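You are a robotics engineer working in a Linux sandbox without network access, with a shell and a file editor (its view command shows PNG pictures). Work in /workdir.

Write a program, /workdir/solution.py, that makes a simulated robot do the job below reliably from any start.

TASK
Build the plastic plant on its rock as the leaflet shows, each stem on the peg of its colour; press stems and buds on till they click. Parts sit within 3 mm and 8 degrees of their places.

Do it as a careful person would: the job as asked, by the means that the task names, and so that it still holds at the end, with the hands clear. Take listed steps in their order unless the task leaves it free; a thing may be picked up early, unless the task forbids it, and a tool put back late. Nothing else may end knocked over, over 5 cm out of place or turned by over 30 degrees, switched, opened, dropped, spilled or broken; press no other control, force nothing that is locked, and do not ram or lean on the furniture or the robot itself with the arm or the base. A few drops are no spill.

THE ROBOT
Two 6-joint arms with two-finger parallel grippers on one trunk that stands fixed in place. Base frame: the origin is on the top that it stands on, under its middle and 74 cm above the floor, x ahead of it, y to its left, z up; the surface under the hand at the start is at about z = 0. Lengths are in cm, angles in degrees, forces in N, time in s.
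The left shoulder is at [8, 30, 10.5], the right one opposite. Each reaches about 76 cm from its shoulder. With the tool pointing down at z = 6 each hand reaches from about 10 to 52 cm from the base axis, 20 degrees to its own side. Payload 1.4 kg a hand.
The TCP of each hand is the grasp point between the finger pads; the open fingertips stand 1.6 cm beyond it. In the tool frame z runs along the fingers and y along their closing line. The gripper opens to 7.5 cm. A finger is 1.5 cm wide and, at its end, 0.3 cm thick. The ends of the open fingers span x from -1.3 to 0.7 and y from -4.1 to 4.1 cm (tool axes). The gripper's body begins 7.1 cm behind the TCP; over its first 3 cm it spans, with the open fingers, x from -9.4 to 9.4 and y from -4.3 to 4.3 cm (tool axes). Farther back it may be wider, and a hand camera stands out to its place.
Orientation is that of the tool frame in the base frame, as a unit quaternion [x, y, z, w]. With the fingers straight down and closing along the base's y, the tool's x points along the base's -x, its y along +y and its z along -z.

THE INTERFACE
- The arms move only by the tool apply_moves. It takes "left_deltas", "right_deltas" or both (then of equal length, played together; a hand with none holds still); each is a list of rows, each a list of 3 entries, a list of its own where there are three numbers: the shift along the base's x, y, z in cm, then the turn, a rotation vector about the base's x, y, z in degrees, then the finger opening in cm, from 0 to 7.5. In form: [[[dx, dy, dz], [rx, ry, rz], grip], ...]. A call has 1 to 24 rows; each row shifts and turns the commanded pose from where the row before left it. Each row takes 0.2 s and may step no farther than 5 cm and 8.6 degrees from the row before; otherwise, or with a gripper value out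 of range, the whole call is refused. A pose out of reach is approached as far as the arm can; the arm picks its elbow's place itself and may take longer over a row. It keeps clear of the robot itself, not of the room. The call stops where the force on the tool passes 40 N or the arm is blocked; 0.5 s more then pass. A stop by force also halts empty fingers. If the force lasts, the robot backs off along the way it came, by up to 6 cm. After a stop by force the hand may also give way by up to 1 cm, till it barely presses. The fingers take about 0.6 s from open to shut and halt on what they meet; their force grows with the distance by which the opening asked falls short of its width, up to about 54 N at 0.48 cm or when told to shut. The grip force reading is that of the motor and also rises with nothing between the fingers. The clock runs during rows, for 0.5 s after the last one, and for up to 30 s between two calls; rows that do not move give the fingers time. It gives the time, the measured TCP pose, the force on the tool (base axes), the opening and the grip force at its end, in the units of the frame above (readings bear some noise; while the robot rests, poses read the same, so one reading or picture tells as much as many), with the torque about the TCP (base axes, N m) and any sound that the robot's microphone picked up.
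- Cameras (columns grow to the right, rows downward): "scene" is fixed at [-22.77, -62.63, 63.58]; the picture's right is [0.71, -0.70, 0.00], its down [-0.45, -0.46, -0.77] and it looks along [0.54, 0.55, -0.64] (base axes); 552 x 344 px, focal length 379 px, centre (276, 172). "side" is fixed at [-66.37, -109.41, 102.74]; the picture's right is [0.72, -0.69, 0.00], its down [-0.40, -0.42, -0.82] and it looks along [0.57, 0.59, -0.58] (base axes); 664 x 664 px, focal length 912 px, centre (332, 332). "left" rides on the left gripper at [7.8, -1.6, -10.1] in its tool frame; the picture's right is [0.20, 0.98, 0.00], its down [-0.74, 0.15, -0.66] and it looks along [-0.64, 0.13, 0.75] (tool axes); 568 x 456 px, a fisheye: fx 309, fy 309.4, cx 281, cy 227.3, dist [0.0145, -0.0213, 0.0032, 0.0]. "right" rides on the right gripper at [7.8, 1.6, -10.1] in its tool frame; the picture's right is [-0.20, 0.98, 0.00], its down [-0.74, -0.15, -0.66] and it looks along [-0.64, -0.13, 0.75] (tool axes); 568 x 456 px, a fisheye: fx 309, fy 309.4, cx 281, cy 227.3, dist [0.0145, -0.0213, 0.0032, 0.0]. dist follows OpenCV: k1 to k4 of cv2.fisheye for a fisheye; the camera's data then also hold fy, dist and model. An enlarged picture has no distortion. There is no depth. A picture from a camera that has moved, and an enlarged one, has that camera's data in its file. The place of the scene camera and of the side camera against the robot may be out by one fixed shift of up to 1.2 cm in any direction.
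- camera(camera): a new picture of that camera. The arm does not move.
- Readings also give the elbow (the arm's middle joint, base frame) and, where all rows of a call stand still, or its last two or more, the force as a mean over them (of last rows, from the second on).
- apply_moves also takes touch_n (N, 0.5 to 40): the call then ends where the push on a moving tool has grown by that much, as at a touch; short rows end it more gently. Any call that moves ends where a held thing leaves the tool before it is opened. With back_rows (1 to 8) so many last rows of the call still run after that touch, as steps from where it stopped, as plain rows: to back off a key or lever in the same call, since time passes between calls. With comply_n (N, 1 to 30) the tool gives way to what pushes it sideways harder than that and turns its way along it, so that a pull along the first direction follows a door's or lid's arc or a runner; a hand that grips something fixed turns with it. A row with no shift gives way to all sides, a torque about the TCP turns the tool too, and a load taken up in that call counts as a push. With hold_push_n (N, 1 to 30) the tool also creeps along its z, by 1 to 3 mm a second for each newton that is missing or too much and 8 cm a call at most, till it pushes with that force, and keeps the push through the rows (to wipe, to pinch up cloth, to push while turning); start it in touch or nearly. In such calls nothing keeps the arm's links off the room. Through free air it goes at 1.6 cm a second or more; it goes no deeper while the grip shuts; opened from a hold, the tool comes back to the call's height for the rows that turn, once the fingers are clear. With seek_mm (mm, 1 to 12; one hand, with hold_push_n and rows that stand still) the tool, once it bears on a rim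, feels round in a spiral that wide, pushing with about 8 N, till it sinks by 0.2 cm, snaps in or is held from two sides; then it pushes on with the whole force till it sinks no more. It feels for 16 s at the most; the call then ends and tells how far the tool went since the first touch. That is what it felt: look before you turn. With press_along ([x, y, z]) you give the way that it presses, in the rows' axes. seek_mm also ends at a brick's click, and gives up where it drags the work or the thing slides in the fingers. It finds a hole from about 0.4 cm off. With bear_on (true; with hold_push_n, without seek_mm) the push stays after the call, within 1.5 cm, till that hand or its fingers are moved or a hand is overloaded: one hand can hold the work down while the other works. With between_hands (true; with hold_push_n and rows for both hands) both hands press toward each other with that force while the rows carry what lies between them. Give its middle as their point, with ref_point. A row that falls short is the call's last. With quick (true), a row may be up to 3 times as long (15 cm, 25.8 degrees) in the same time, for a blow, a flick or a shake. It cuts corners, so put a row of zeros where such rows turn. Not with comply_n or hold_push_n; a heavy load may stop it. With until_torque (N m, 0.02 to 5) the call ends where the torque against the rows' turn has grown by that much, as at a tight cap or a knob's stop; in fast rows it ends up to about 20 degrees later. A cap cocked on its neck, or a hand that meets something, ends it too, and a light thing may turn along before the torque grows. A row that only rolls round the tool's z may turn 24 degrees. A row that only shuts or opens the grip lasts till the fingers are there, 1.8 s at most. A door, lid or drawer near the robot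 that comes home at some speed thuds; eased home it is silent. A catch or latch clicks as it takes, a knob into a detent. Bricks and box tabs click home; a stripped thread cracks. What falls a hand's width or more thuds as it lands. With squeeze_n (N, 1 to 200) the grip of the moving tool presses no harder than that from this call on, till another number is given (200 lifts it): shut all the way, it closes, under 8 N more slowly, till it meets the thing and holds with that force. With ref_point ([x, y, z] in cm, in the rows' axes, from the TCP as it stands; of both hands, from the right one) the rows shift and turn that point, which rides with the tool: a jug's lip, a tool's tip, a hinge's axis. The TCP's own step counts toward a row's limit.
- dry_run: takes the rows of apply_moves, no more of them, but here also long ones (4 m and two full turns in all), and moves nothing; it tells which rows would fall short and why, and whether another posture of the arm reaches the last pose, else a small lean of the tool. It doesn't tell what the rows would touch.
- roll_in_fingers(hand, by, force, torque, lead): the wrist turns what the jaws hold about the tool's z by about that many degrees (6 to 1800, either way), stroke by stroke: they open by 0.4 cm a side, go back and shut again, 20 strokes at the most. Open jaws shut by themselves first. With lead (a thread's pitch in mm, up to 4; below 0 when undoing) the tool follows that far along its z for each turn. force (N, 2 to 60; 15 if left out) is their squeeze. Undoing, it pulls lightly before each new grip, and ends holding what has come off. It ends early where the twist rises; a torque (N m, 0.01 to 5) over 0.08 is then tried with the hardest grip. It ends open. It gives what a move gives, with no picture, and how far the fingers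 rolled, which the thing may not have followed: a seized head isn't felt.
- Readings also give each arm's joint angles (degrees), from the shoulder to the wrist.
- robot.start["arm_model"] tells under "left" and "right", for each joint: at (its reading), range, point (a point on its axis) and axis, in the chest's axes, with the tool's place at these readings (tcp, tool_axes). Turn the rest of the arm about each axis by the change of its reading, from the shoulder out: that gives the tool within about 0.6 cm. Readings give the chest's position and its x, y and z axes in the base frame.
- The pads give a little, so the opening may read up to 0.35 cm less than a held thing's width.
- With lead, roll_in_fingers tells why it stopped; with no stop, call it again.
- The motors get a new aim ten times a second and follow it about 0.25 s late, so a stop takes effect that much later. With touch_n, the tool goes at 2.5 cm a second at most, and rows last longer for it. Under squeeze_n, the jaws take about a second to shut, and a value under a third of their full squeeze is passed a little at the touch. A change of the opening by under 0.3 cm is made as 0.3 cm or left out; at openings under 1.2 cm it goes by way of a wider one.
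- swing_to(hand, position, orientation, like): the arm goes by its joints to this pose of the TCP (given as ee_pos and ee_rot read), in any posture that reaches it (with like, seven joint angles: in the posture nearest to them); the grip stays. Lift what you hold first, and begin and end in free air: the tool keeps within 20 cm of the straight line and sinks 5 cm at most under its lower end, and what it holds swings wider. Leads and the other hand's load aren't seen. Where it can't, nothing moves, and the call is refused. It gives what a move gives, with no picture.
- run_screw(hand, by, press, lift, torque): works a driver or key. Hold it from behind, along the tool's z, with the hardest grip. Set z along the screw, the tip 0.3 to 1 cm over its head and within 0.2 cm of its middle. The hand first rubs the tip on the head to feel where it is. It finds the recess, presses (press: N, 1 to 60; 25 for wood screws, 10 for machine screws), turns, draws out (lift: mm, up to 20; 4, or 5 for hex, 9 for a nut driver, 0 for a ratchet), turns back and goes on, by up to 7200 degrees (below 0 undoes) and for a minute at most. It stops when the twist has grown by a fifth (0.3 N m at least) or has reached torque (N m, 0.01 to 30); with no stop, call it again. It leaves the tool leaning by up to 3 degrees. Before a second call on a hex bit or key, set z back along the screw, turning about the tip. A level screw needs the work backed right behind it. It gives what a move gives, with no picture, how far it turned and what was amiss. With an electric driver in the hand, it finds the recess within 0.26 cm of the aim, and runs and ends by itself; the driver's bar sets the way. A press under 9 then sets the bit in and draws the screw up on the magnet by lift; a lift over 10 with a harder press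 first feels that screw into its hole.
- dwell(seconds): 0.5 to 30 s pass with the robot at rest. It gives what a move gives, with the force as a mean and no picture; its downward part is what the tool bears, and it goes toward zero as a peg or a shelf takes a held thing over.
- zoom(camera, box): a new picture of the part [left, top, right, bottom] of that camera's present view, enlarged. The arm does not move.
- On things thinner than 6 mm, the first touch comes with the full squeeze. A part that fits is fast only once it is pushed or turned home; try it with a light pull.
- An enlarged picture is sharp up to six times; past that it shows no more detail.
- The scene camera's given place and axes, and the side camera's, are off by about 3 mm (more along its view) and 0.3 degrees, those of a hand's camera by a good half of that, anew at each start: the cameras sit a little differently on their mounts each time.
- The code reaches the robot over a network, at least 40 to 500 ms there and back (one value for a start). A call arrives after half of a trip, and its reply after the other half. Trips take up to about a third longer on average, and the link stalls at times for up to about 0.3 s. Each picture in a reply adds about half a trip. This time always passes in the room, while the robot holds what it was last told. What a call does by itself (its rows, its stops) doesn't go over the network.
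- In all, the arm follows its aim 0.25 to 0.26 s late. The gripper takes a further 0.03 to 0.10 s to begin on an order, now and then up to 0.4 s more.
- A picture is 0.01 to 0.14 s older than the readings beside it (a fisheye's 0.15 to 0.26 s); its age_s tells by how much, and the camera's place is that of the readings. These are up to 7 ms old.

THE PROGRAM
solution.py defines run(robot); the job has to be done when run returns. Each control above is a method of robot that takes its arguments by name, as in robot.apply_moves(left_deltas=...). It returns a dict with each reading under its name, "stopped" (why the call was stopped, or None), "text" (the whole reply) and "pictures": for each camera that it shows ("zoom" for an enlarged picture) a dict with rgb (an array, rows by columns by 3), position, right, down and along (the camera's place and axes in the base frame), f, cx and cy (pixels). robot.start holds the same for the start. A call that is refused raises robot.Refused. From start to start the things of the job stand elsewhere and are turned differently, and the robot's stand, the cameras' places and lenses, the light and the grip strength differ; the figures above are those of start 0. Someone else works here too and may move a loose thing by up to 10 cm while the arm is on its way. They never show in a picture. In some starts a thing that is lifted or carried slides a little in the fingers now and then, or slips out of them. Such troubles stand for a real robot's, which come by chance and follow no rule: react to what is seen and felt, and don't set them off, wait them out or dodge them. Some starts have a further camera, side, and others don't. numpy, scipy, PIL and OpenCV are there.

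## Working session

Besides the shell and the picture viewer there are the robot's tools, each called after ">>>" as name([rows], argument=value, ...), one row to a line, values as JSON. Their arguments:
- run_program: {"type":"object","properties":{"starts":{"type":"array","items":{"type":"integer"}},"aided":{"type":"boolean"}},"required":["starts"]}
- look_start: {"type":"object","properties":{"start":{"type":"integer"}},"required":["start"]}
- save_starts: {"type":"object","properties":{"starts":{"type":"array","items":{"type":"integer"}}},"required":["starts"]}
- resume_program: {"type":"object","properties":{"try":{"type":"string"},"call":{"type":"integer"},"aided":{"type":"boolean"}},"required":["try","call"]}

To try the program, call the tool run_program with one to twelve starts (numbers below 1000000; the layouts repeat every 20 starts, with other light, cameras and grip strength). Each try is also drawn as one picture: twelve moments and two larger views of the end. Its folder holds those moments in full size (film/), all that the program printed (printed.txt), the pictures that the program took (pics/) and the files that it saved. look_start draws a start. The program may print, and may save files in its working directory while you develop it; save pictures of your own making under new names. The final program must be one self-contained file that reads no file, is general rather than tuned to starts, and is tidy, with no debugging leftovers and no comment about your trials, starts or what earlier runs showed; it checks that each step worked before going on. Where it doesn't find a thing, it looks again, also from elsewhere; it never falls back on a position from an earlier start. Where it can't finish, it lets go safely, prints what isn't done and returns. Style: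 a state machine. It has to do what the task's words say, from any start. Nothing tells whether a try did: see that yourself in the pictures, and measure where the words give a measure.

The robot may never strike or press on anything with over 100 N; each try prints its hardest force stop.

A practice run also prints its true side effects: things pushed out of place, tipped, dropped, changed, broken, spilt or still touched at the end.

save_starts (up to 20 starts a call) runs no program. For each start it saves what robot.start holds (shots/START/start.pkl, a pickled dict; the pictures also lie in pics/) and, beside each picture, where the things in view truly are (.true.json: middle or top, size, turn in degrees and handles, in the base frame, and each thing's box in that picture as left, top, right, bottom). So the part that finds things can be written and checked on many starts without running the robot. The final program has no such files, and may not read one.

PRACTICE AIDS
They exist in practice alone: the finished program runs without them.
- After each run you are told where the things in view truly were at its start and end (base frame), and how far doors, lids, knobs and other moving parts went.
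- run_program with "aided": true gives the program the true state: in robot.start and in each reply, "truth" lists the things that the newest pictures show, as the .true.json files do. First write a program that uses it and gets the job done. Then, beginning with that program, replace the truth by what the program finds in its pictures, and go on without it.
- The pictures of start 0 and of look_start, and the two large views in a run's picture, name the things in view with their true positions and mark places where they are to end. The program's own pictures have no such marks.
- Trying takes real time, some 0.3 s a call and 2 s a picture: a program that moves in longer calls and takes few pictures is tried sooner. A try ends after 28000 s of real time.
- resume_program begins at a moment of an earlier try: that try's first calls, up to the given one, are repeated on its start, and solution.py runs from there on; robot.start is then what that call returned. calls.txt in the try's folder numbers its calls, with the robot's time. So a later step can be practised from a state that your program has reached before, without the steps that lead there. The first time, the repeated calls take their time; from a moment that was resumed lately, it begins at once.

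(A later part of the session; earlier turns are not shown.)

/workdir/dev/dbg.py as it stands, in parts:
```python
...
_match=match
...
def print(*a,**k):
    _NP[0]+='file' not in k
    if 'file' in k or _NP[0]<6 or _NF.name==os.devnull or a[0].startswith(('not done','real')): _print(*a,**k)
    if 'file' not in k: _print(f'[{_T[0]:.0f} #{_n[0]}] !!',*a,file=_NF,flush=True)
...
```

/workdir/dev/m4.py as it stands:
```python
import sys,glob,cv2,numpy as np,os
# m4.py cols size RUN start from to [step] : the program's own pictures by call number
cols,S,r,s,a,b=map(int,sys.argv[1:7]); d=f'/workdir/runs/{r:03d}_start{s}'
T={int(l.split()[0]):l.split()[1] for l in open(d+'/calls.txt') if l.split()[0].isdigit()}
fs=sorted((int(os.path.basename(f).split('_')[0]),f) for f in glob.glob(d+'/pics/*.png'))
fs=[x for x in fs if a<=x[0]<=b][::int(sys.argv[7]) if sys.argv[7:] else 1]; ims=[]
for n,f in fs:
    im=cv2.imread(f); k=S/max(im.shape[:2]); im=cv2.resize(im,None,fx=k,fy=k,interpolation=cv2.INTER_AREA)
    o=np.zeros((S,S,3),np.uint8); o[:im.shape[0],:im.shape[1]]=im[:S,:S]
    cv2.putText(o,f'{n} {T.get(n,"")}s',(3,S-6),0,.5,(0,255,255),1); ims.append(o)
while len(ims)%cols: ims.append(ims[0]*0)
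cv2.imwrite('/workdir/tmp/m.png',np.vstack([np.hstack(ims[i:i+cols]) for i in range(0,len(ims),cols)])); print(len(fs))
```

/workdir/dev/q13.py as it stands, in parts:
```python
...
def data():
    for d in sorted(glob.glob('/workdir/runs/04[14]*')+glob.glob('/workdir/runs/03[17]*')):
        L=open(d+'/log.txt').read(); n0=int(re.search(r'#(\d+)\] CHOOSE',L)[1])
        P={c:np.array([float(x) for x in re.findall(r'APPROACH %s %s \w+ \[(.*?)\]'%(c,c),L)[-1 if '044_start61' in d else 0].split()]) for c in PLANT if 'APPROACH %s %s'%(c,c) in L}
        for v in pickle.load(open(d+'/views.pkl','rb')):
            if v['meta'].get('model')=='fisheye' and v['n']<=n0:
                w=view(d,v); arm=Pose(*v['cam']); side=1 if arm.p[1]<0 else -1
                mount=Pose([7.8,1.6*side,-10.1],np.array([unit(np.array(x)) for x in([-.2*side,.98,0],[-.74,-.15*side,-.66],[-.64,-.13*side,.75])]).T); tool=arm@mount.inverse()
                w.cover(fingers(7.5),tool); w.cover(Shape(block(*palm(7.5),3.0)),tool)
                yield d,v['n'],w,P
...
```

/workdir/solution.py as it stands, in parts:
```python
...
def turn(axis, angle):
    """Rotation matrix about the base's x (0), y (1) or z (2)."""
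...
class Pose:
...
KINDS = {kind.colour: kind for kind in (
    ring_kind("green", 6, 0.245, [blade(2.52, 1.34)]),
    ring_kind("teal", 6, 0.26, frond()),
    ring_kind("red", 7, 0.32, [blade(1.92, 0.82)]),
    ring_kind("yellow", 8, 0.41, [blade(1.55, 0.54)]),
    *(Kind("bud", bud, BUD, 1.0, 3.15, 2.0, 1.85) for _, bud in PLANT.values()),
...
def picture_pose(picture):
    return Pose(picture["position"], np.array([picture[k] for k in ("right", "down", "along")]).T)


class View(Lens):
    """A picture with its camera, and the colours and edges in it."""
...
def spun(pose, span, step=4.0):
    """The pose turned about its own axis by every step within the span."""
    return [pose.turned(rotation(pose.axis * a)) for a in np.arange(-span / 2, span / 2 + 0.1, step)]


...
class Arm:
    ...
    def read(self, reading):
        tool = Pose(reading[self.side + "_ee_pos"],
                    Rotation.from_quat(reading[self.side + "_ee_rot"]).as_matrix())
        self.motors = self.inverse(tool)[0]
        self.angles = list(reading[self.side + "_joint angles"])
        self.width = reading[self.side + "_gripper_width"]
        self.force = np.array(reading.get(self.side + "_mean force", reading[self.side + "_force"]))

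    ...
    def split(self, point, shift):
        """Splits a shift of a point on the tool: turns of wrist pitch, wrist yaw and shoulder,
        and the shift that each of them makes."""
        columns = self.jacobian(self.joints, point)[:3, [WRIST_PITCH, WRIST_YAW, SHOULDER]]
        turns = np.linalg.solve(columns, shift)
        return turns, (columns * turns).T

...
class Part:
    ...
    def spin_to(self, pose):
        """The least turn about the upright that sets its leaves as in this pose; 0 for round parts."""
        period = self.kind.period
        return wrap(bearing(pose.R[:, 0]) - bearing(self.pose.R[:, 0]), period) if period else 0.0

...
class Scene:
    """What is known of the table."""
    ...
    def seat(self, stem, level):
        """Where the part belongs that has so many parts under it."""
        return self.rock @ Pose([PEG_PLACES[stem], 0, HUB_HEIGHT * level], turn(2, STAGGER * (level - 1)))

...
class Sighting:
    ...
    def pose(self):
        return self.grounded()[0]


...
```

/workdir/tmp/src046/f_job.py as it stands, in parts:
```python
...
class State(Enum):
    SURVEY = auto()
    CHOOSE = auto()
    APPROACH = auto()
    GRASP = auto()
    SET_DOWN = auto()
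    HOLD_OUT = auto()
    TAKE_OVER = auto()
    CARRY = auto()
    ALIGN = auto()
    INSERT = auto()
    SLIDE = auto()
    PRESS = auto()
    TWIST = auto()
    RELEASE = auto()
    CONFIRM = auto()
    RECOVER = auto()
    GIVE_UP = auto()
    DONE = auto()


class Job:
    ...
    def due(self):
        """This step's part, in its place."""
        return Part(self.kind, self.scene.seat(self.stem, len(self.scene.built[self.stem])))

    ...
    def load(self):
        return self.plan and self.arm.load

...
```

View /workdir/tmp/m.png

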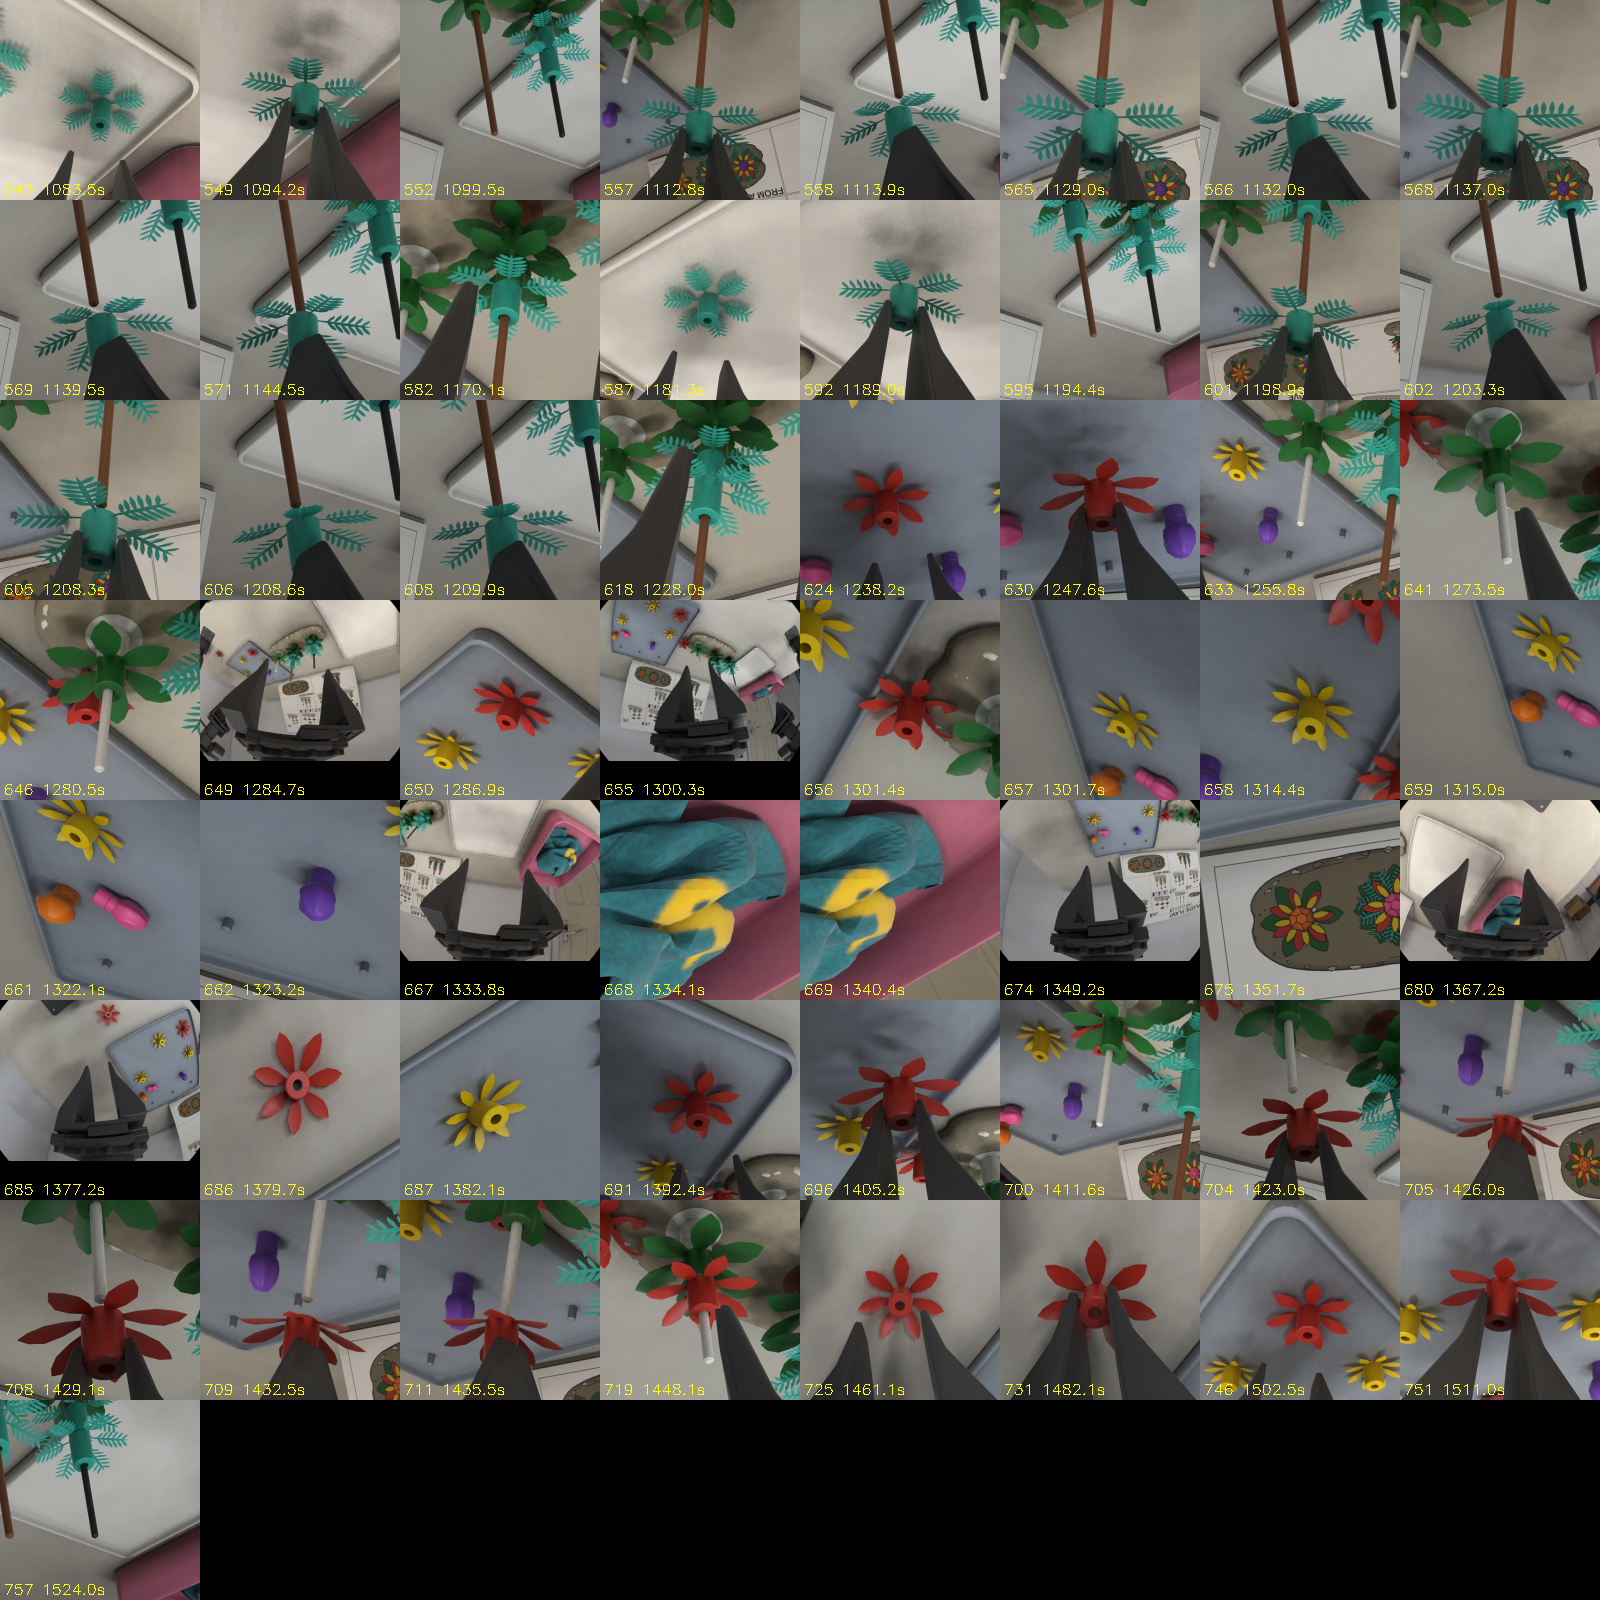

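```bash
cd /workdir/dev; python3 m4.py 10 160 46 103 760 1250 3; ls ../runs/046_start103/pics/*.png | sed 's/.*\///' | sort -n | awk -F_ '$1>1120 && $1<1260 {printf "%s ",$0}' | sed 's/.png//g'
```

```text
55
1122_zoom 1130_zoom 1135_zoom 1141_zoom 1144_zoom 1149_zoom 1150_zoom 1157_zoom 1160_zoom 1166_zoom 1167_zoom 1170_zoom 1171_zoom 1179_zoom 1180_zoom 1187_zoom 1188_zoom 1196_zoom 1197_zoom 1205_zoom 1206_zoom 1210_zoom 1211_zoom 1213_zoom 1214_zoom 1216_zoom 1224_zoom 1229_zoom 1234_zoom 1237_zoom 1242_zoom 1243_zoom 1250_zoom 1251_zoom 1254_zoom 1255_zoom 1257_zoom 
```

View /workdir/tmp/m.png

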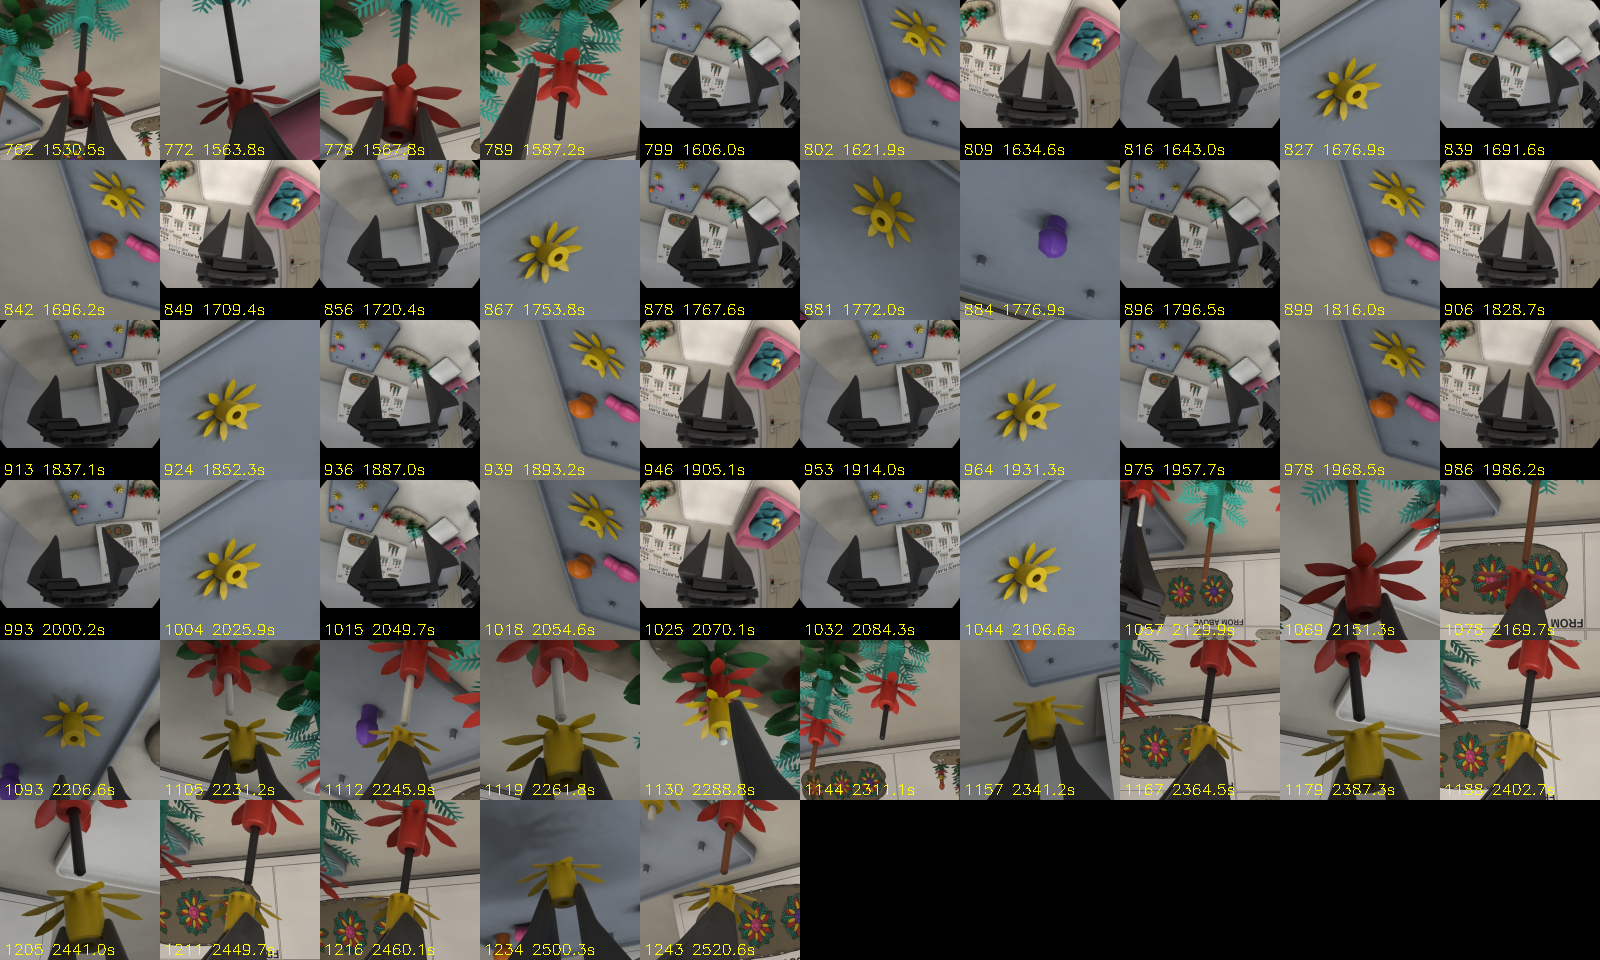

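```bash
cd /workdir/dev; python3 m4.py 4 390 46 103 1044 1100
```

```text
14
```

View /workdir/tmp/m.png

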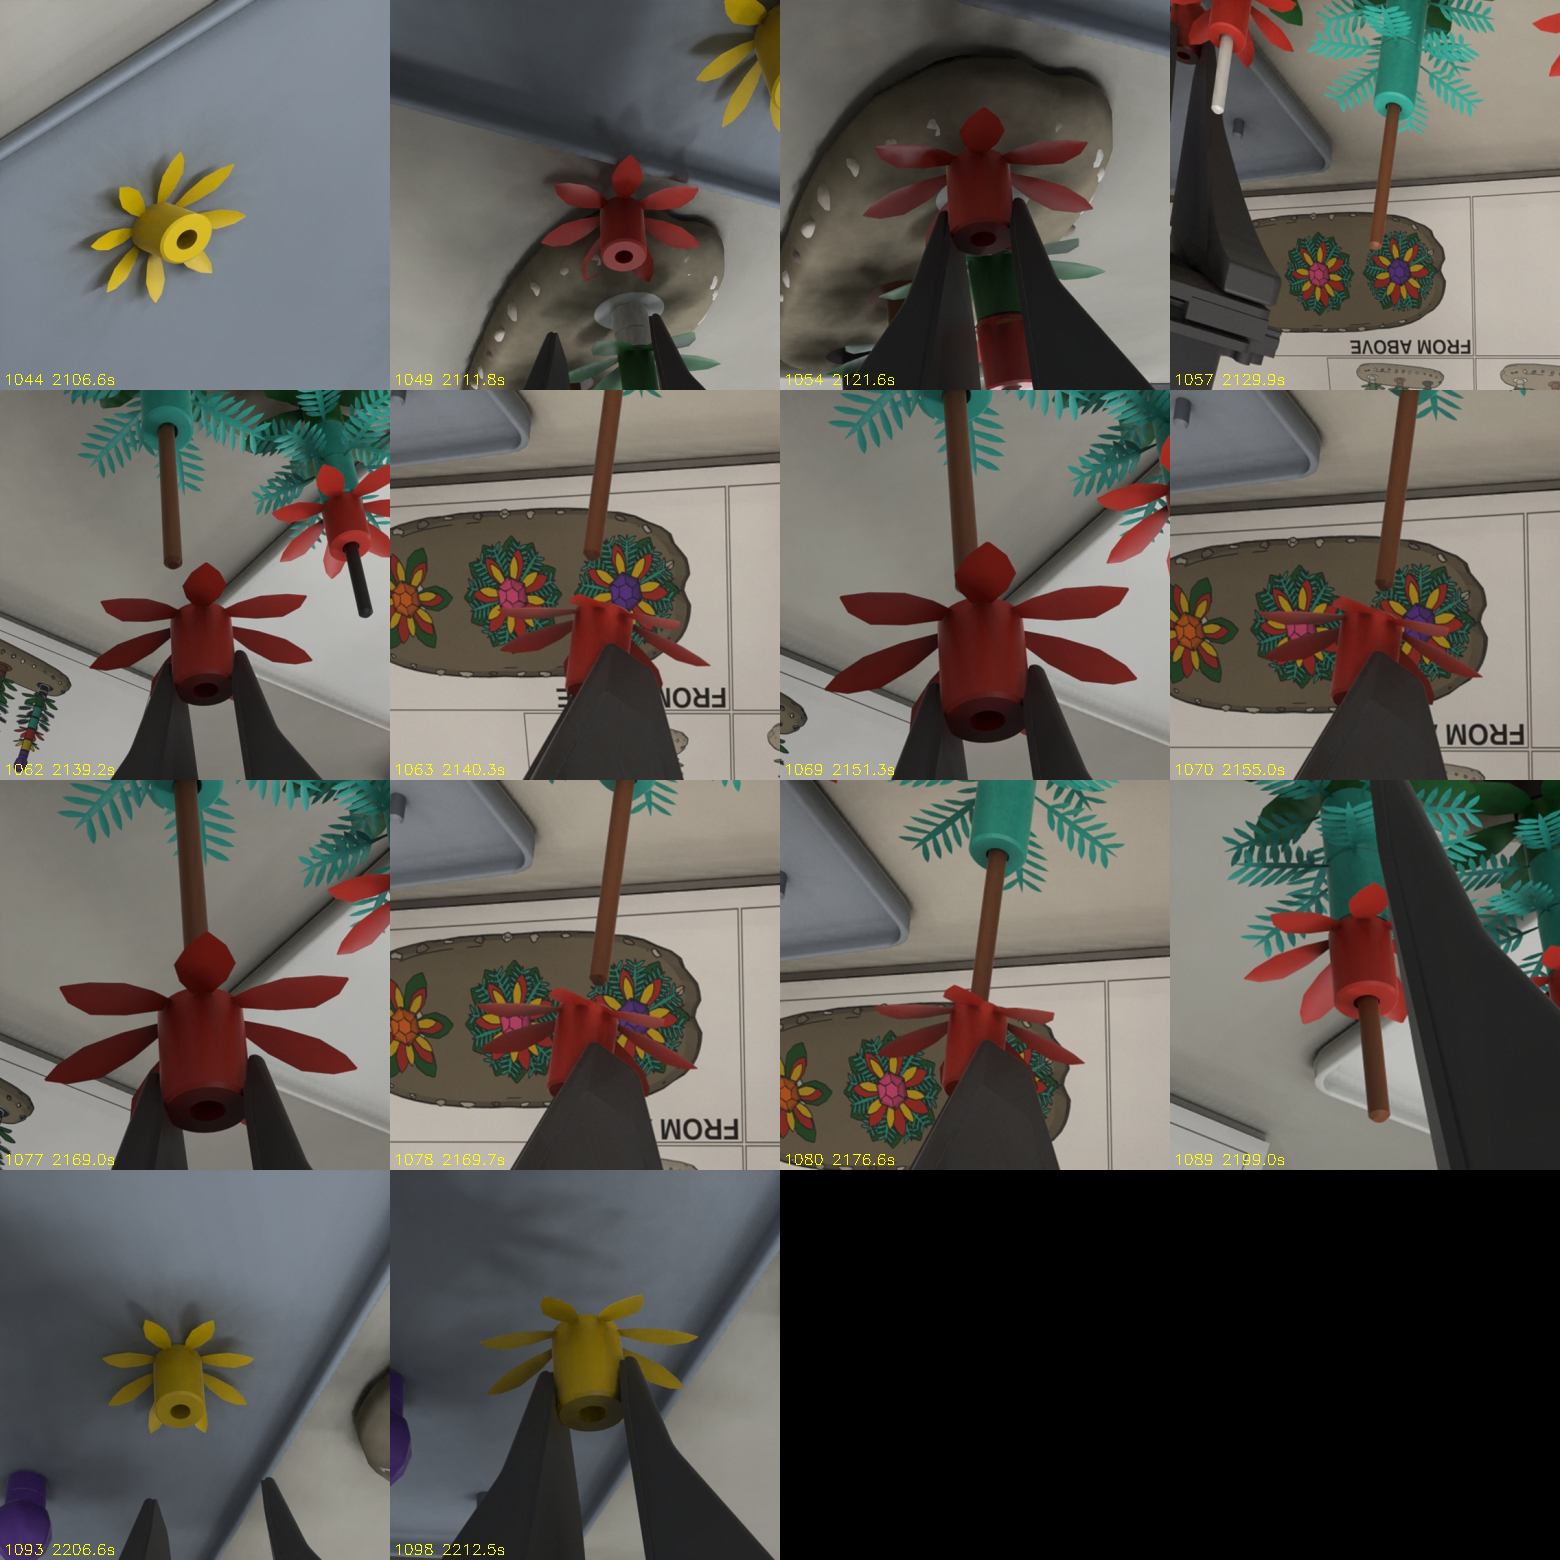

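```bash
cd /workdir/dev; cat > m5.py <<'EOF'
import sys,glob,cv2,numpy as np,os
ims=[]
for d in sorted(glob.glob(f'/workdir/runs/{int(sys.argv[1]):03d}_*'),key=lambda r:int(r.split('start')[1])):
    fs=sorted((int(os.path.basename(f).split('_')[0]),f) for f in glob.glob(d+'/pics/*.png'))
    im=cv2.resize(cv2.imread(fs[-1][1]),(300,300),interpolation=cv2.INTER_AREA)
    f=cv2.imread(d+'/film.png'); b=f[600:1000,:640]; 
    cv2.putText(im,d.split('start')[1],(3,20),0,.7,(0,255,255),2); ims.append(im)
while len(ims)%6: ims.append(ims[0]*0)
cv2.imwrite('/workdir/tmp/m.png',np.vstack([np.hstack(ims[i:i+6]) for i in range(0,len(ims),6)]))
EOF
python3 m5.py 46; ls ../runs/046_start103/film; ../b.sh src/f_job.py; cat > q25.py <<'EOF'
from st import *
import json,cv2
S.View.__init__=S._vinit
sc=Scene(); sc.rock=Pose([33,2,1.9],turn(2,-90))
for n in(633,641,646,700,719,1130):
    f='/workdir/runs/046_start103/pics/%03d_zoom'%n
    pic=json.load(open(f+'.json')); pic['rgb']=cv2.imread(f+'.png')[...,::-1].copy()
    v=View(pic,picture_pose(pic)); out=[]
    for level,c in((1,'green'),(2,'red')):
        k=KINDS[c]; due=Part(k,sc.seat('white',level))
        m=S._match(v,k.shape,c,spun(due.pose,k.period),3.0,tries=5)
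        out.append('%s q%.2f spin %.0f off %s'%(c,m.quality,due.spin_to(m.pose),(m.pose.p-due.pose.p).round(1)))
    print(n,*out)
EOF
python3 q25.py; cp /workdir/tmp/final_046.py /workdir/solution.py
```

```text
00_0s.png
01_75s.png
02_123s.png
03_243s.png
04_483s.png
05_746s.png
06_919s.png
07_1264s.png
08_1748s.png
09_2265s.png
10_2512s.png
11_2835s.png
633 green q0.91 spin 3 off [-0.5  0.8 -0.8] red q0.00 spin -10 off [3.5 1.7 1.6]
641 green q0.93 spin -6 off [-0.7  1.2  0.1] red q0.78 spin -4 off [ 0.9 -2.8 -4. ]
646 green q0.92 spin -4 off [ 0.1  1.5 -0.5] red q0.41 spin -1 off [ 2.  -1.9 -4.6]
700 green q0.90 spin -5 off [-0.4  0.5 -1. ] red q0.14 spin 2 off [-0.6  0.4 -2.5]
719 green q0.69 spin -6 off [-0.7  1.2  0.1] red q0.91 spin 0 off [-0.8  1.1  0.2]
1130 green q0.67 spin -16 off [-0.8  1.2  0.1] red q0.79 spin 24 off [-0.8  1.1  0.2]
```

View /workdir/tmp/m.png

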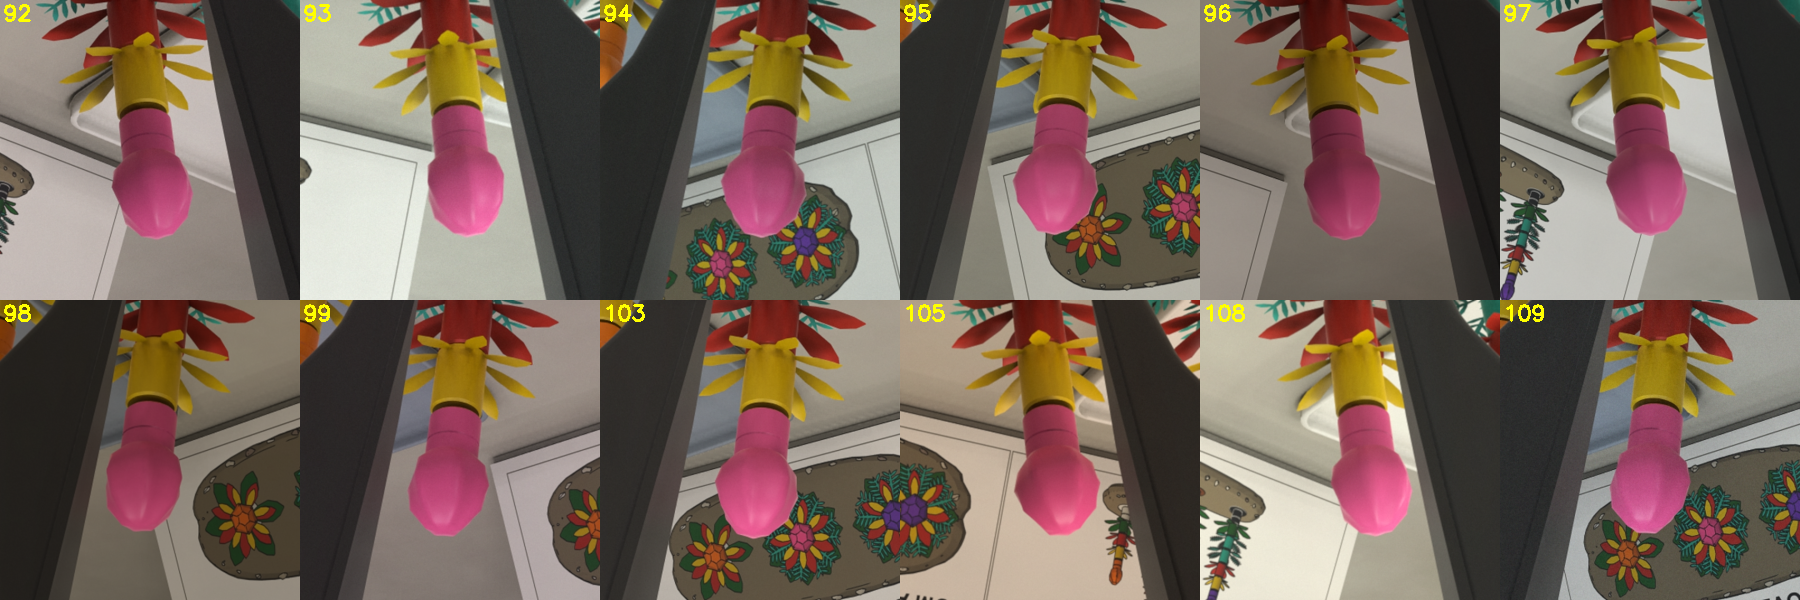

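```bash
cd /workdir/dev; ../b.sh src/f_job.py; cat > q26.py <<'EOF'
from st import *
import glob,re
for d in sorted(glob.glob('/workdir/runs/0[234]*')):
    try: L=open(d+'/log.txt').read().split('\n')
    except: continue
    for i,l in enumerate(L):
        if '>>' in l and 'left the tool' in l:
            ap=[x for x in L[:i] if 'APPROACH' in x][-1]; stt=[x for x in L[:i] if re.search(r'\] [A-Z_]+$',x)][-1]
            t=float(l[1:].split()[0]); rep=[r for r in pickle.load(open(d+'/rep.pkl','rb')) if r['stopped'] and 'left the tool' in r['stopped'] and abs(r['t']-t)<1]
            side='left' if 'left hand' in l else 'right'
            print(d[-11:],ap[ap.index('APPROACH')+9:][:52],'|',stt,t,np.round(rep[0][side+'_ee_pos'],1))
EOF
python3 q26.py; cp /workdir/tmp/final_046.py /workdir/solution.py
```

```text
/024_start0 black purple right [ 39.34 -29.24   1.07] pitch 85  | [1606 #304] PRESS 1610.0 [29.8 -2.9 11.4]
/025_start5 black yellow right [ 33.46 -25.26   0.41] pitch 22  | [1991 #379] CARRY 2008.0 [32.2 -3.2 19.8]
/025_start8 black black right [ 46.47 -29.9    0.41] pitch 22  | [175 #53] ALIGN 179.0 [32.8 10.3 11. ]
/027_start4 white green left [36.74 19.24  0.41] pitch 22  | [388 #77] CARRY 405.0 [35.   9.9 21.9]
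/027_start8 black teal left [35.46 27.17  0.4 ] pitch 22  | [579 #112] GRASP 599.0 [32.3  9.3 19. ]
/027_start8 black teal left [25.56 27.24  0.41] pitch 22  | [839 #155] GRASP 849.0 [25.8 26.6  6.6]
/027_start8 black teal left [24.59 27.53  0.41] pitch 22  | [1061 #195] GRASP 1071.0 [24.8 26.8  6.6]
028_start25 brown red right [ 10.83 -41.37   0.41] pitch 22  | [1269 #178] GRASP 1282.0 [ 12.1 -41.    3.5]
044_start68 black teal left [44.68 26.93  0.4 ] pitch 22  | [787 #121] GRASP 800.0 [44.5 26.6  6.1]
045_start89 black teal left [35.83 26.35  0.4 ] pitch 22  | [736 #116] CARRY 748.0 [33.3 11.8 21.1]
```

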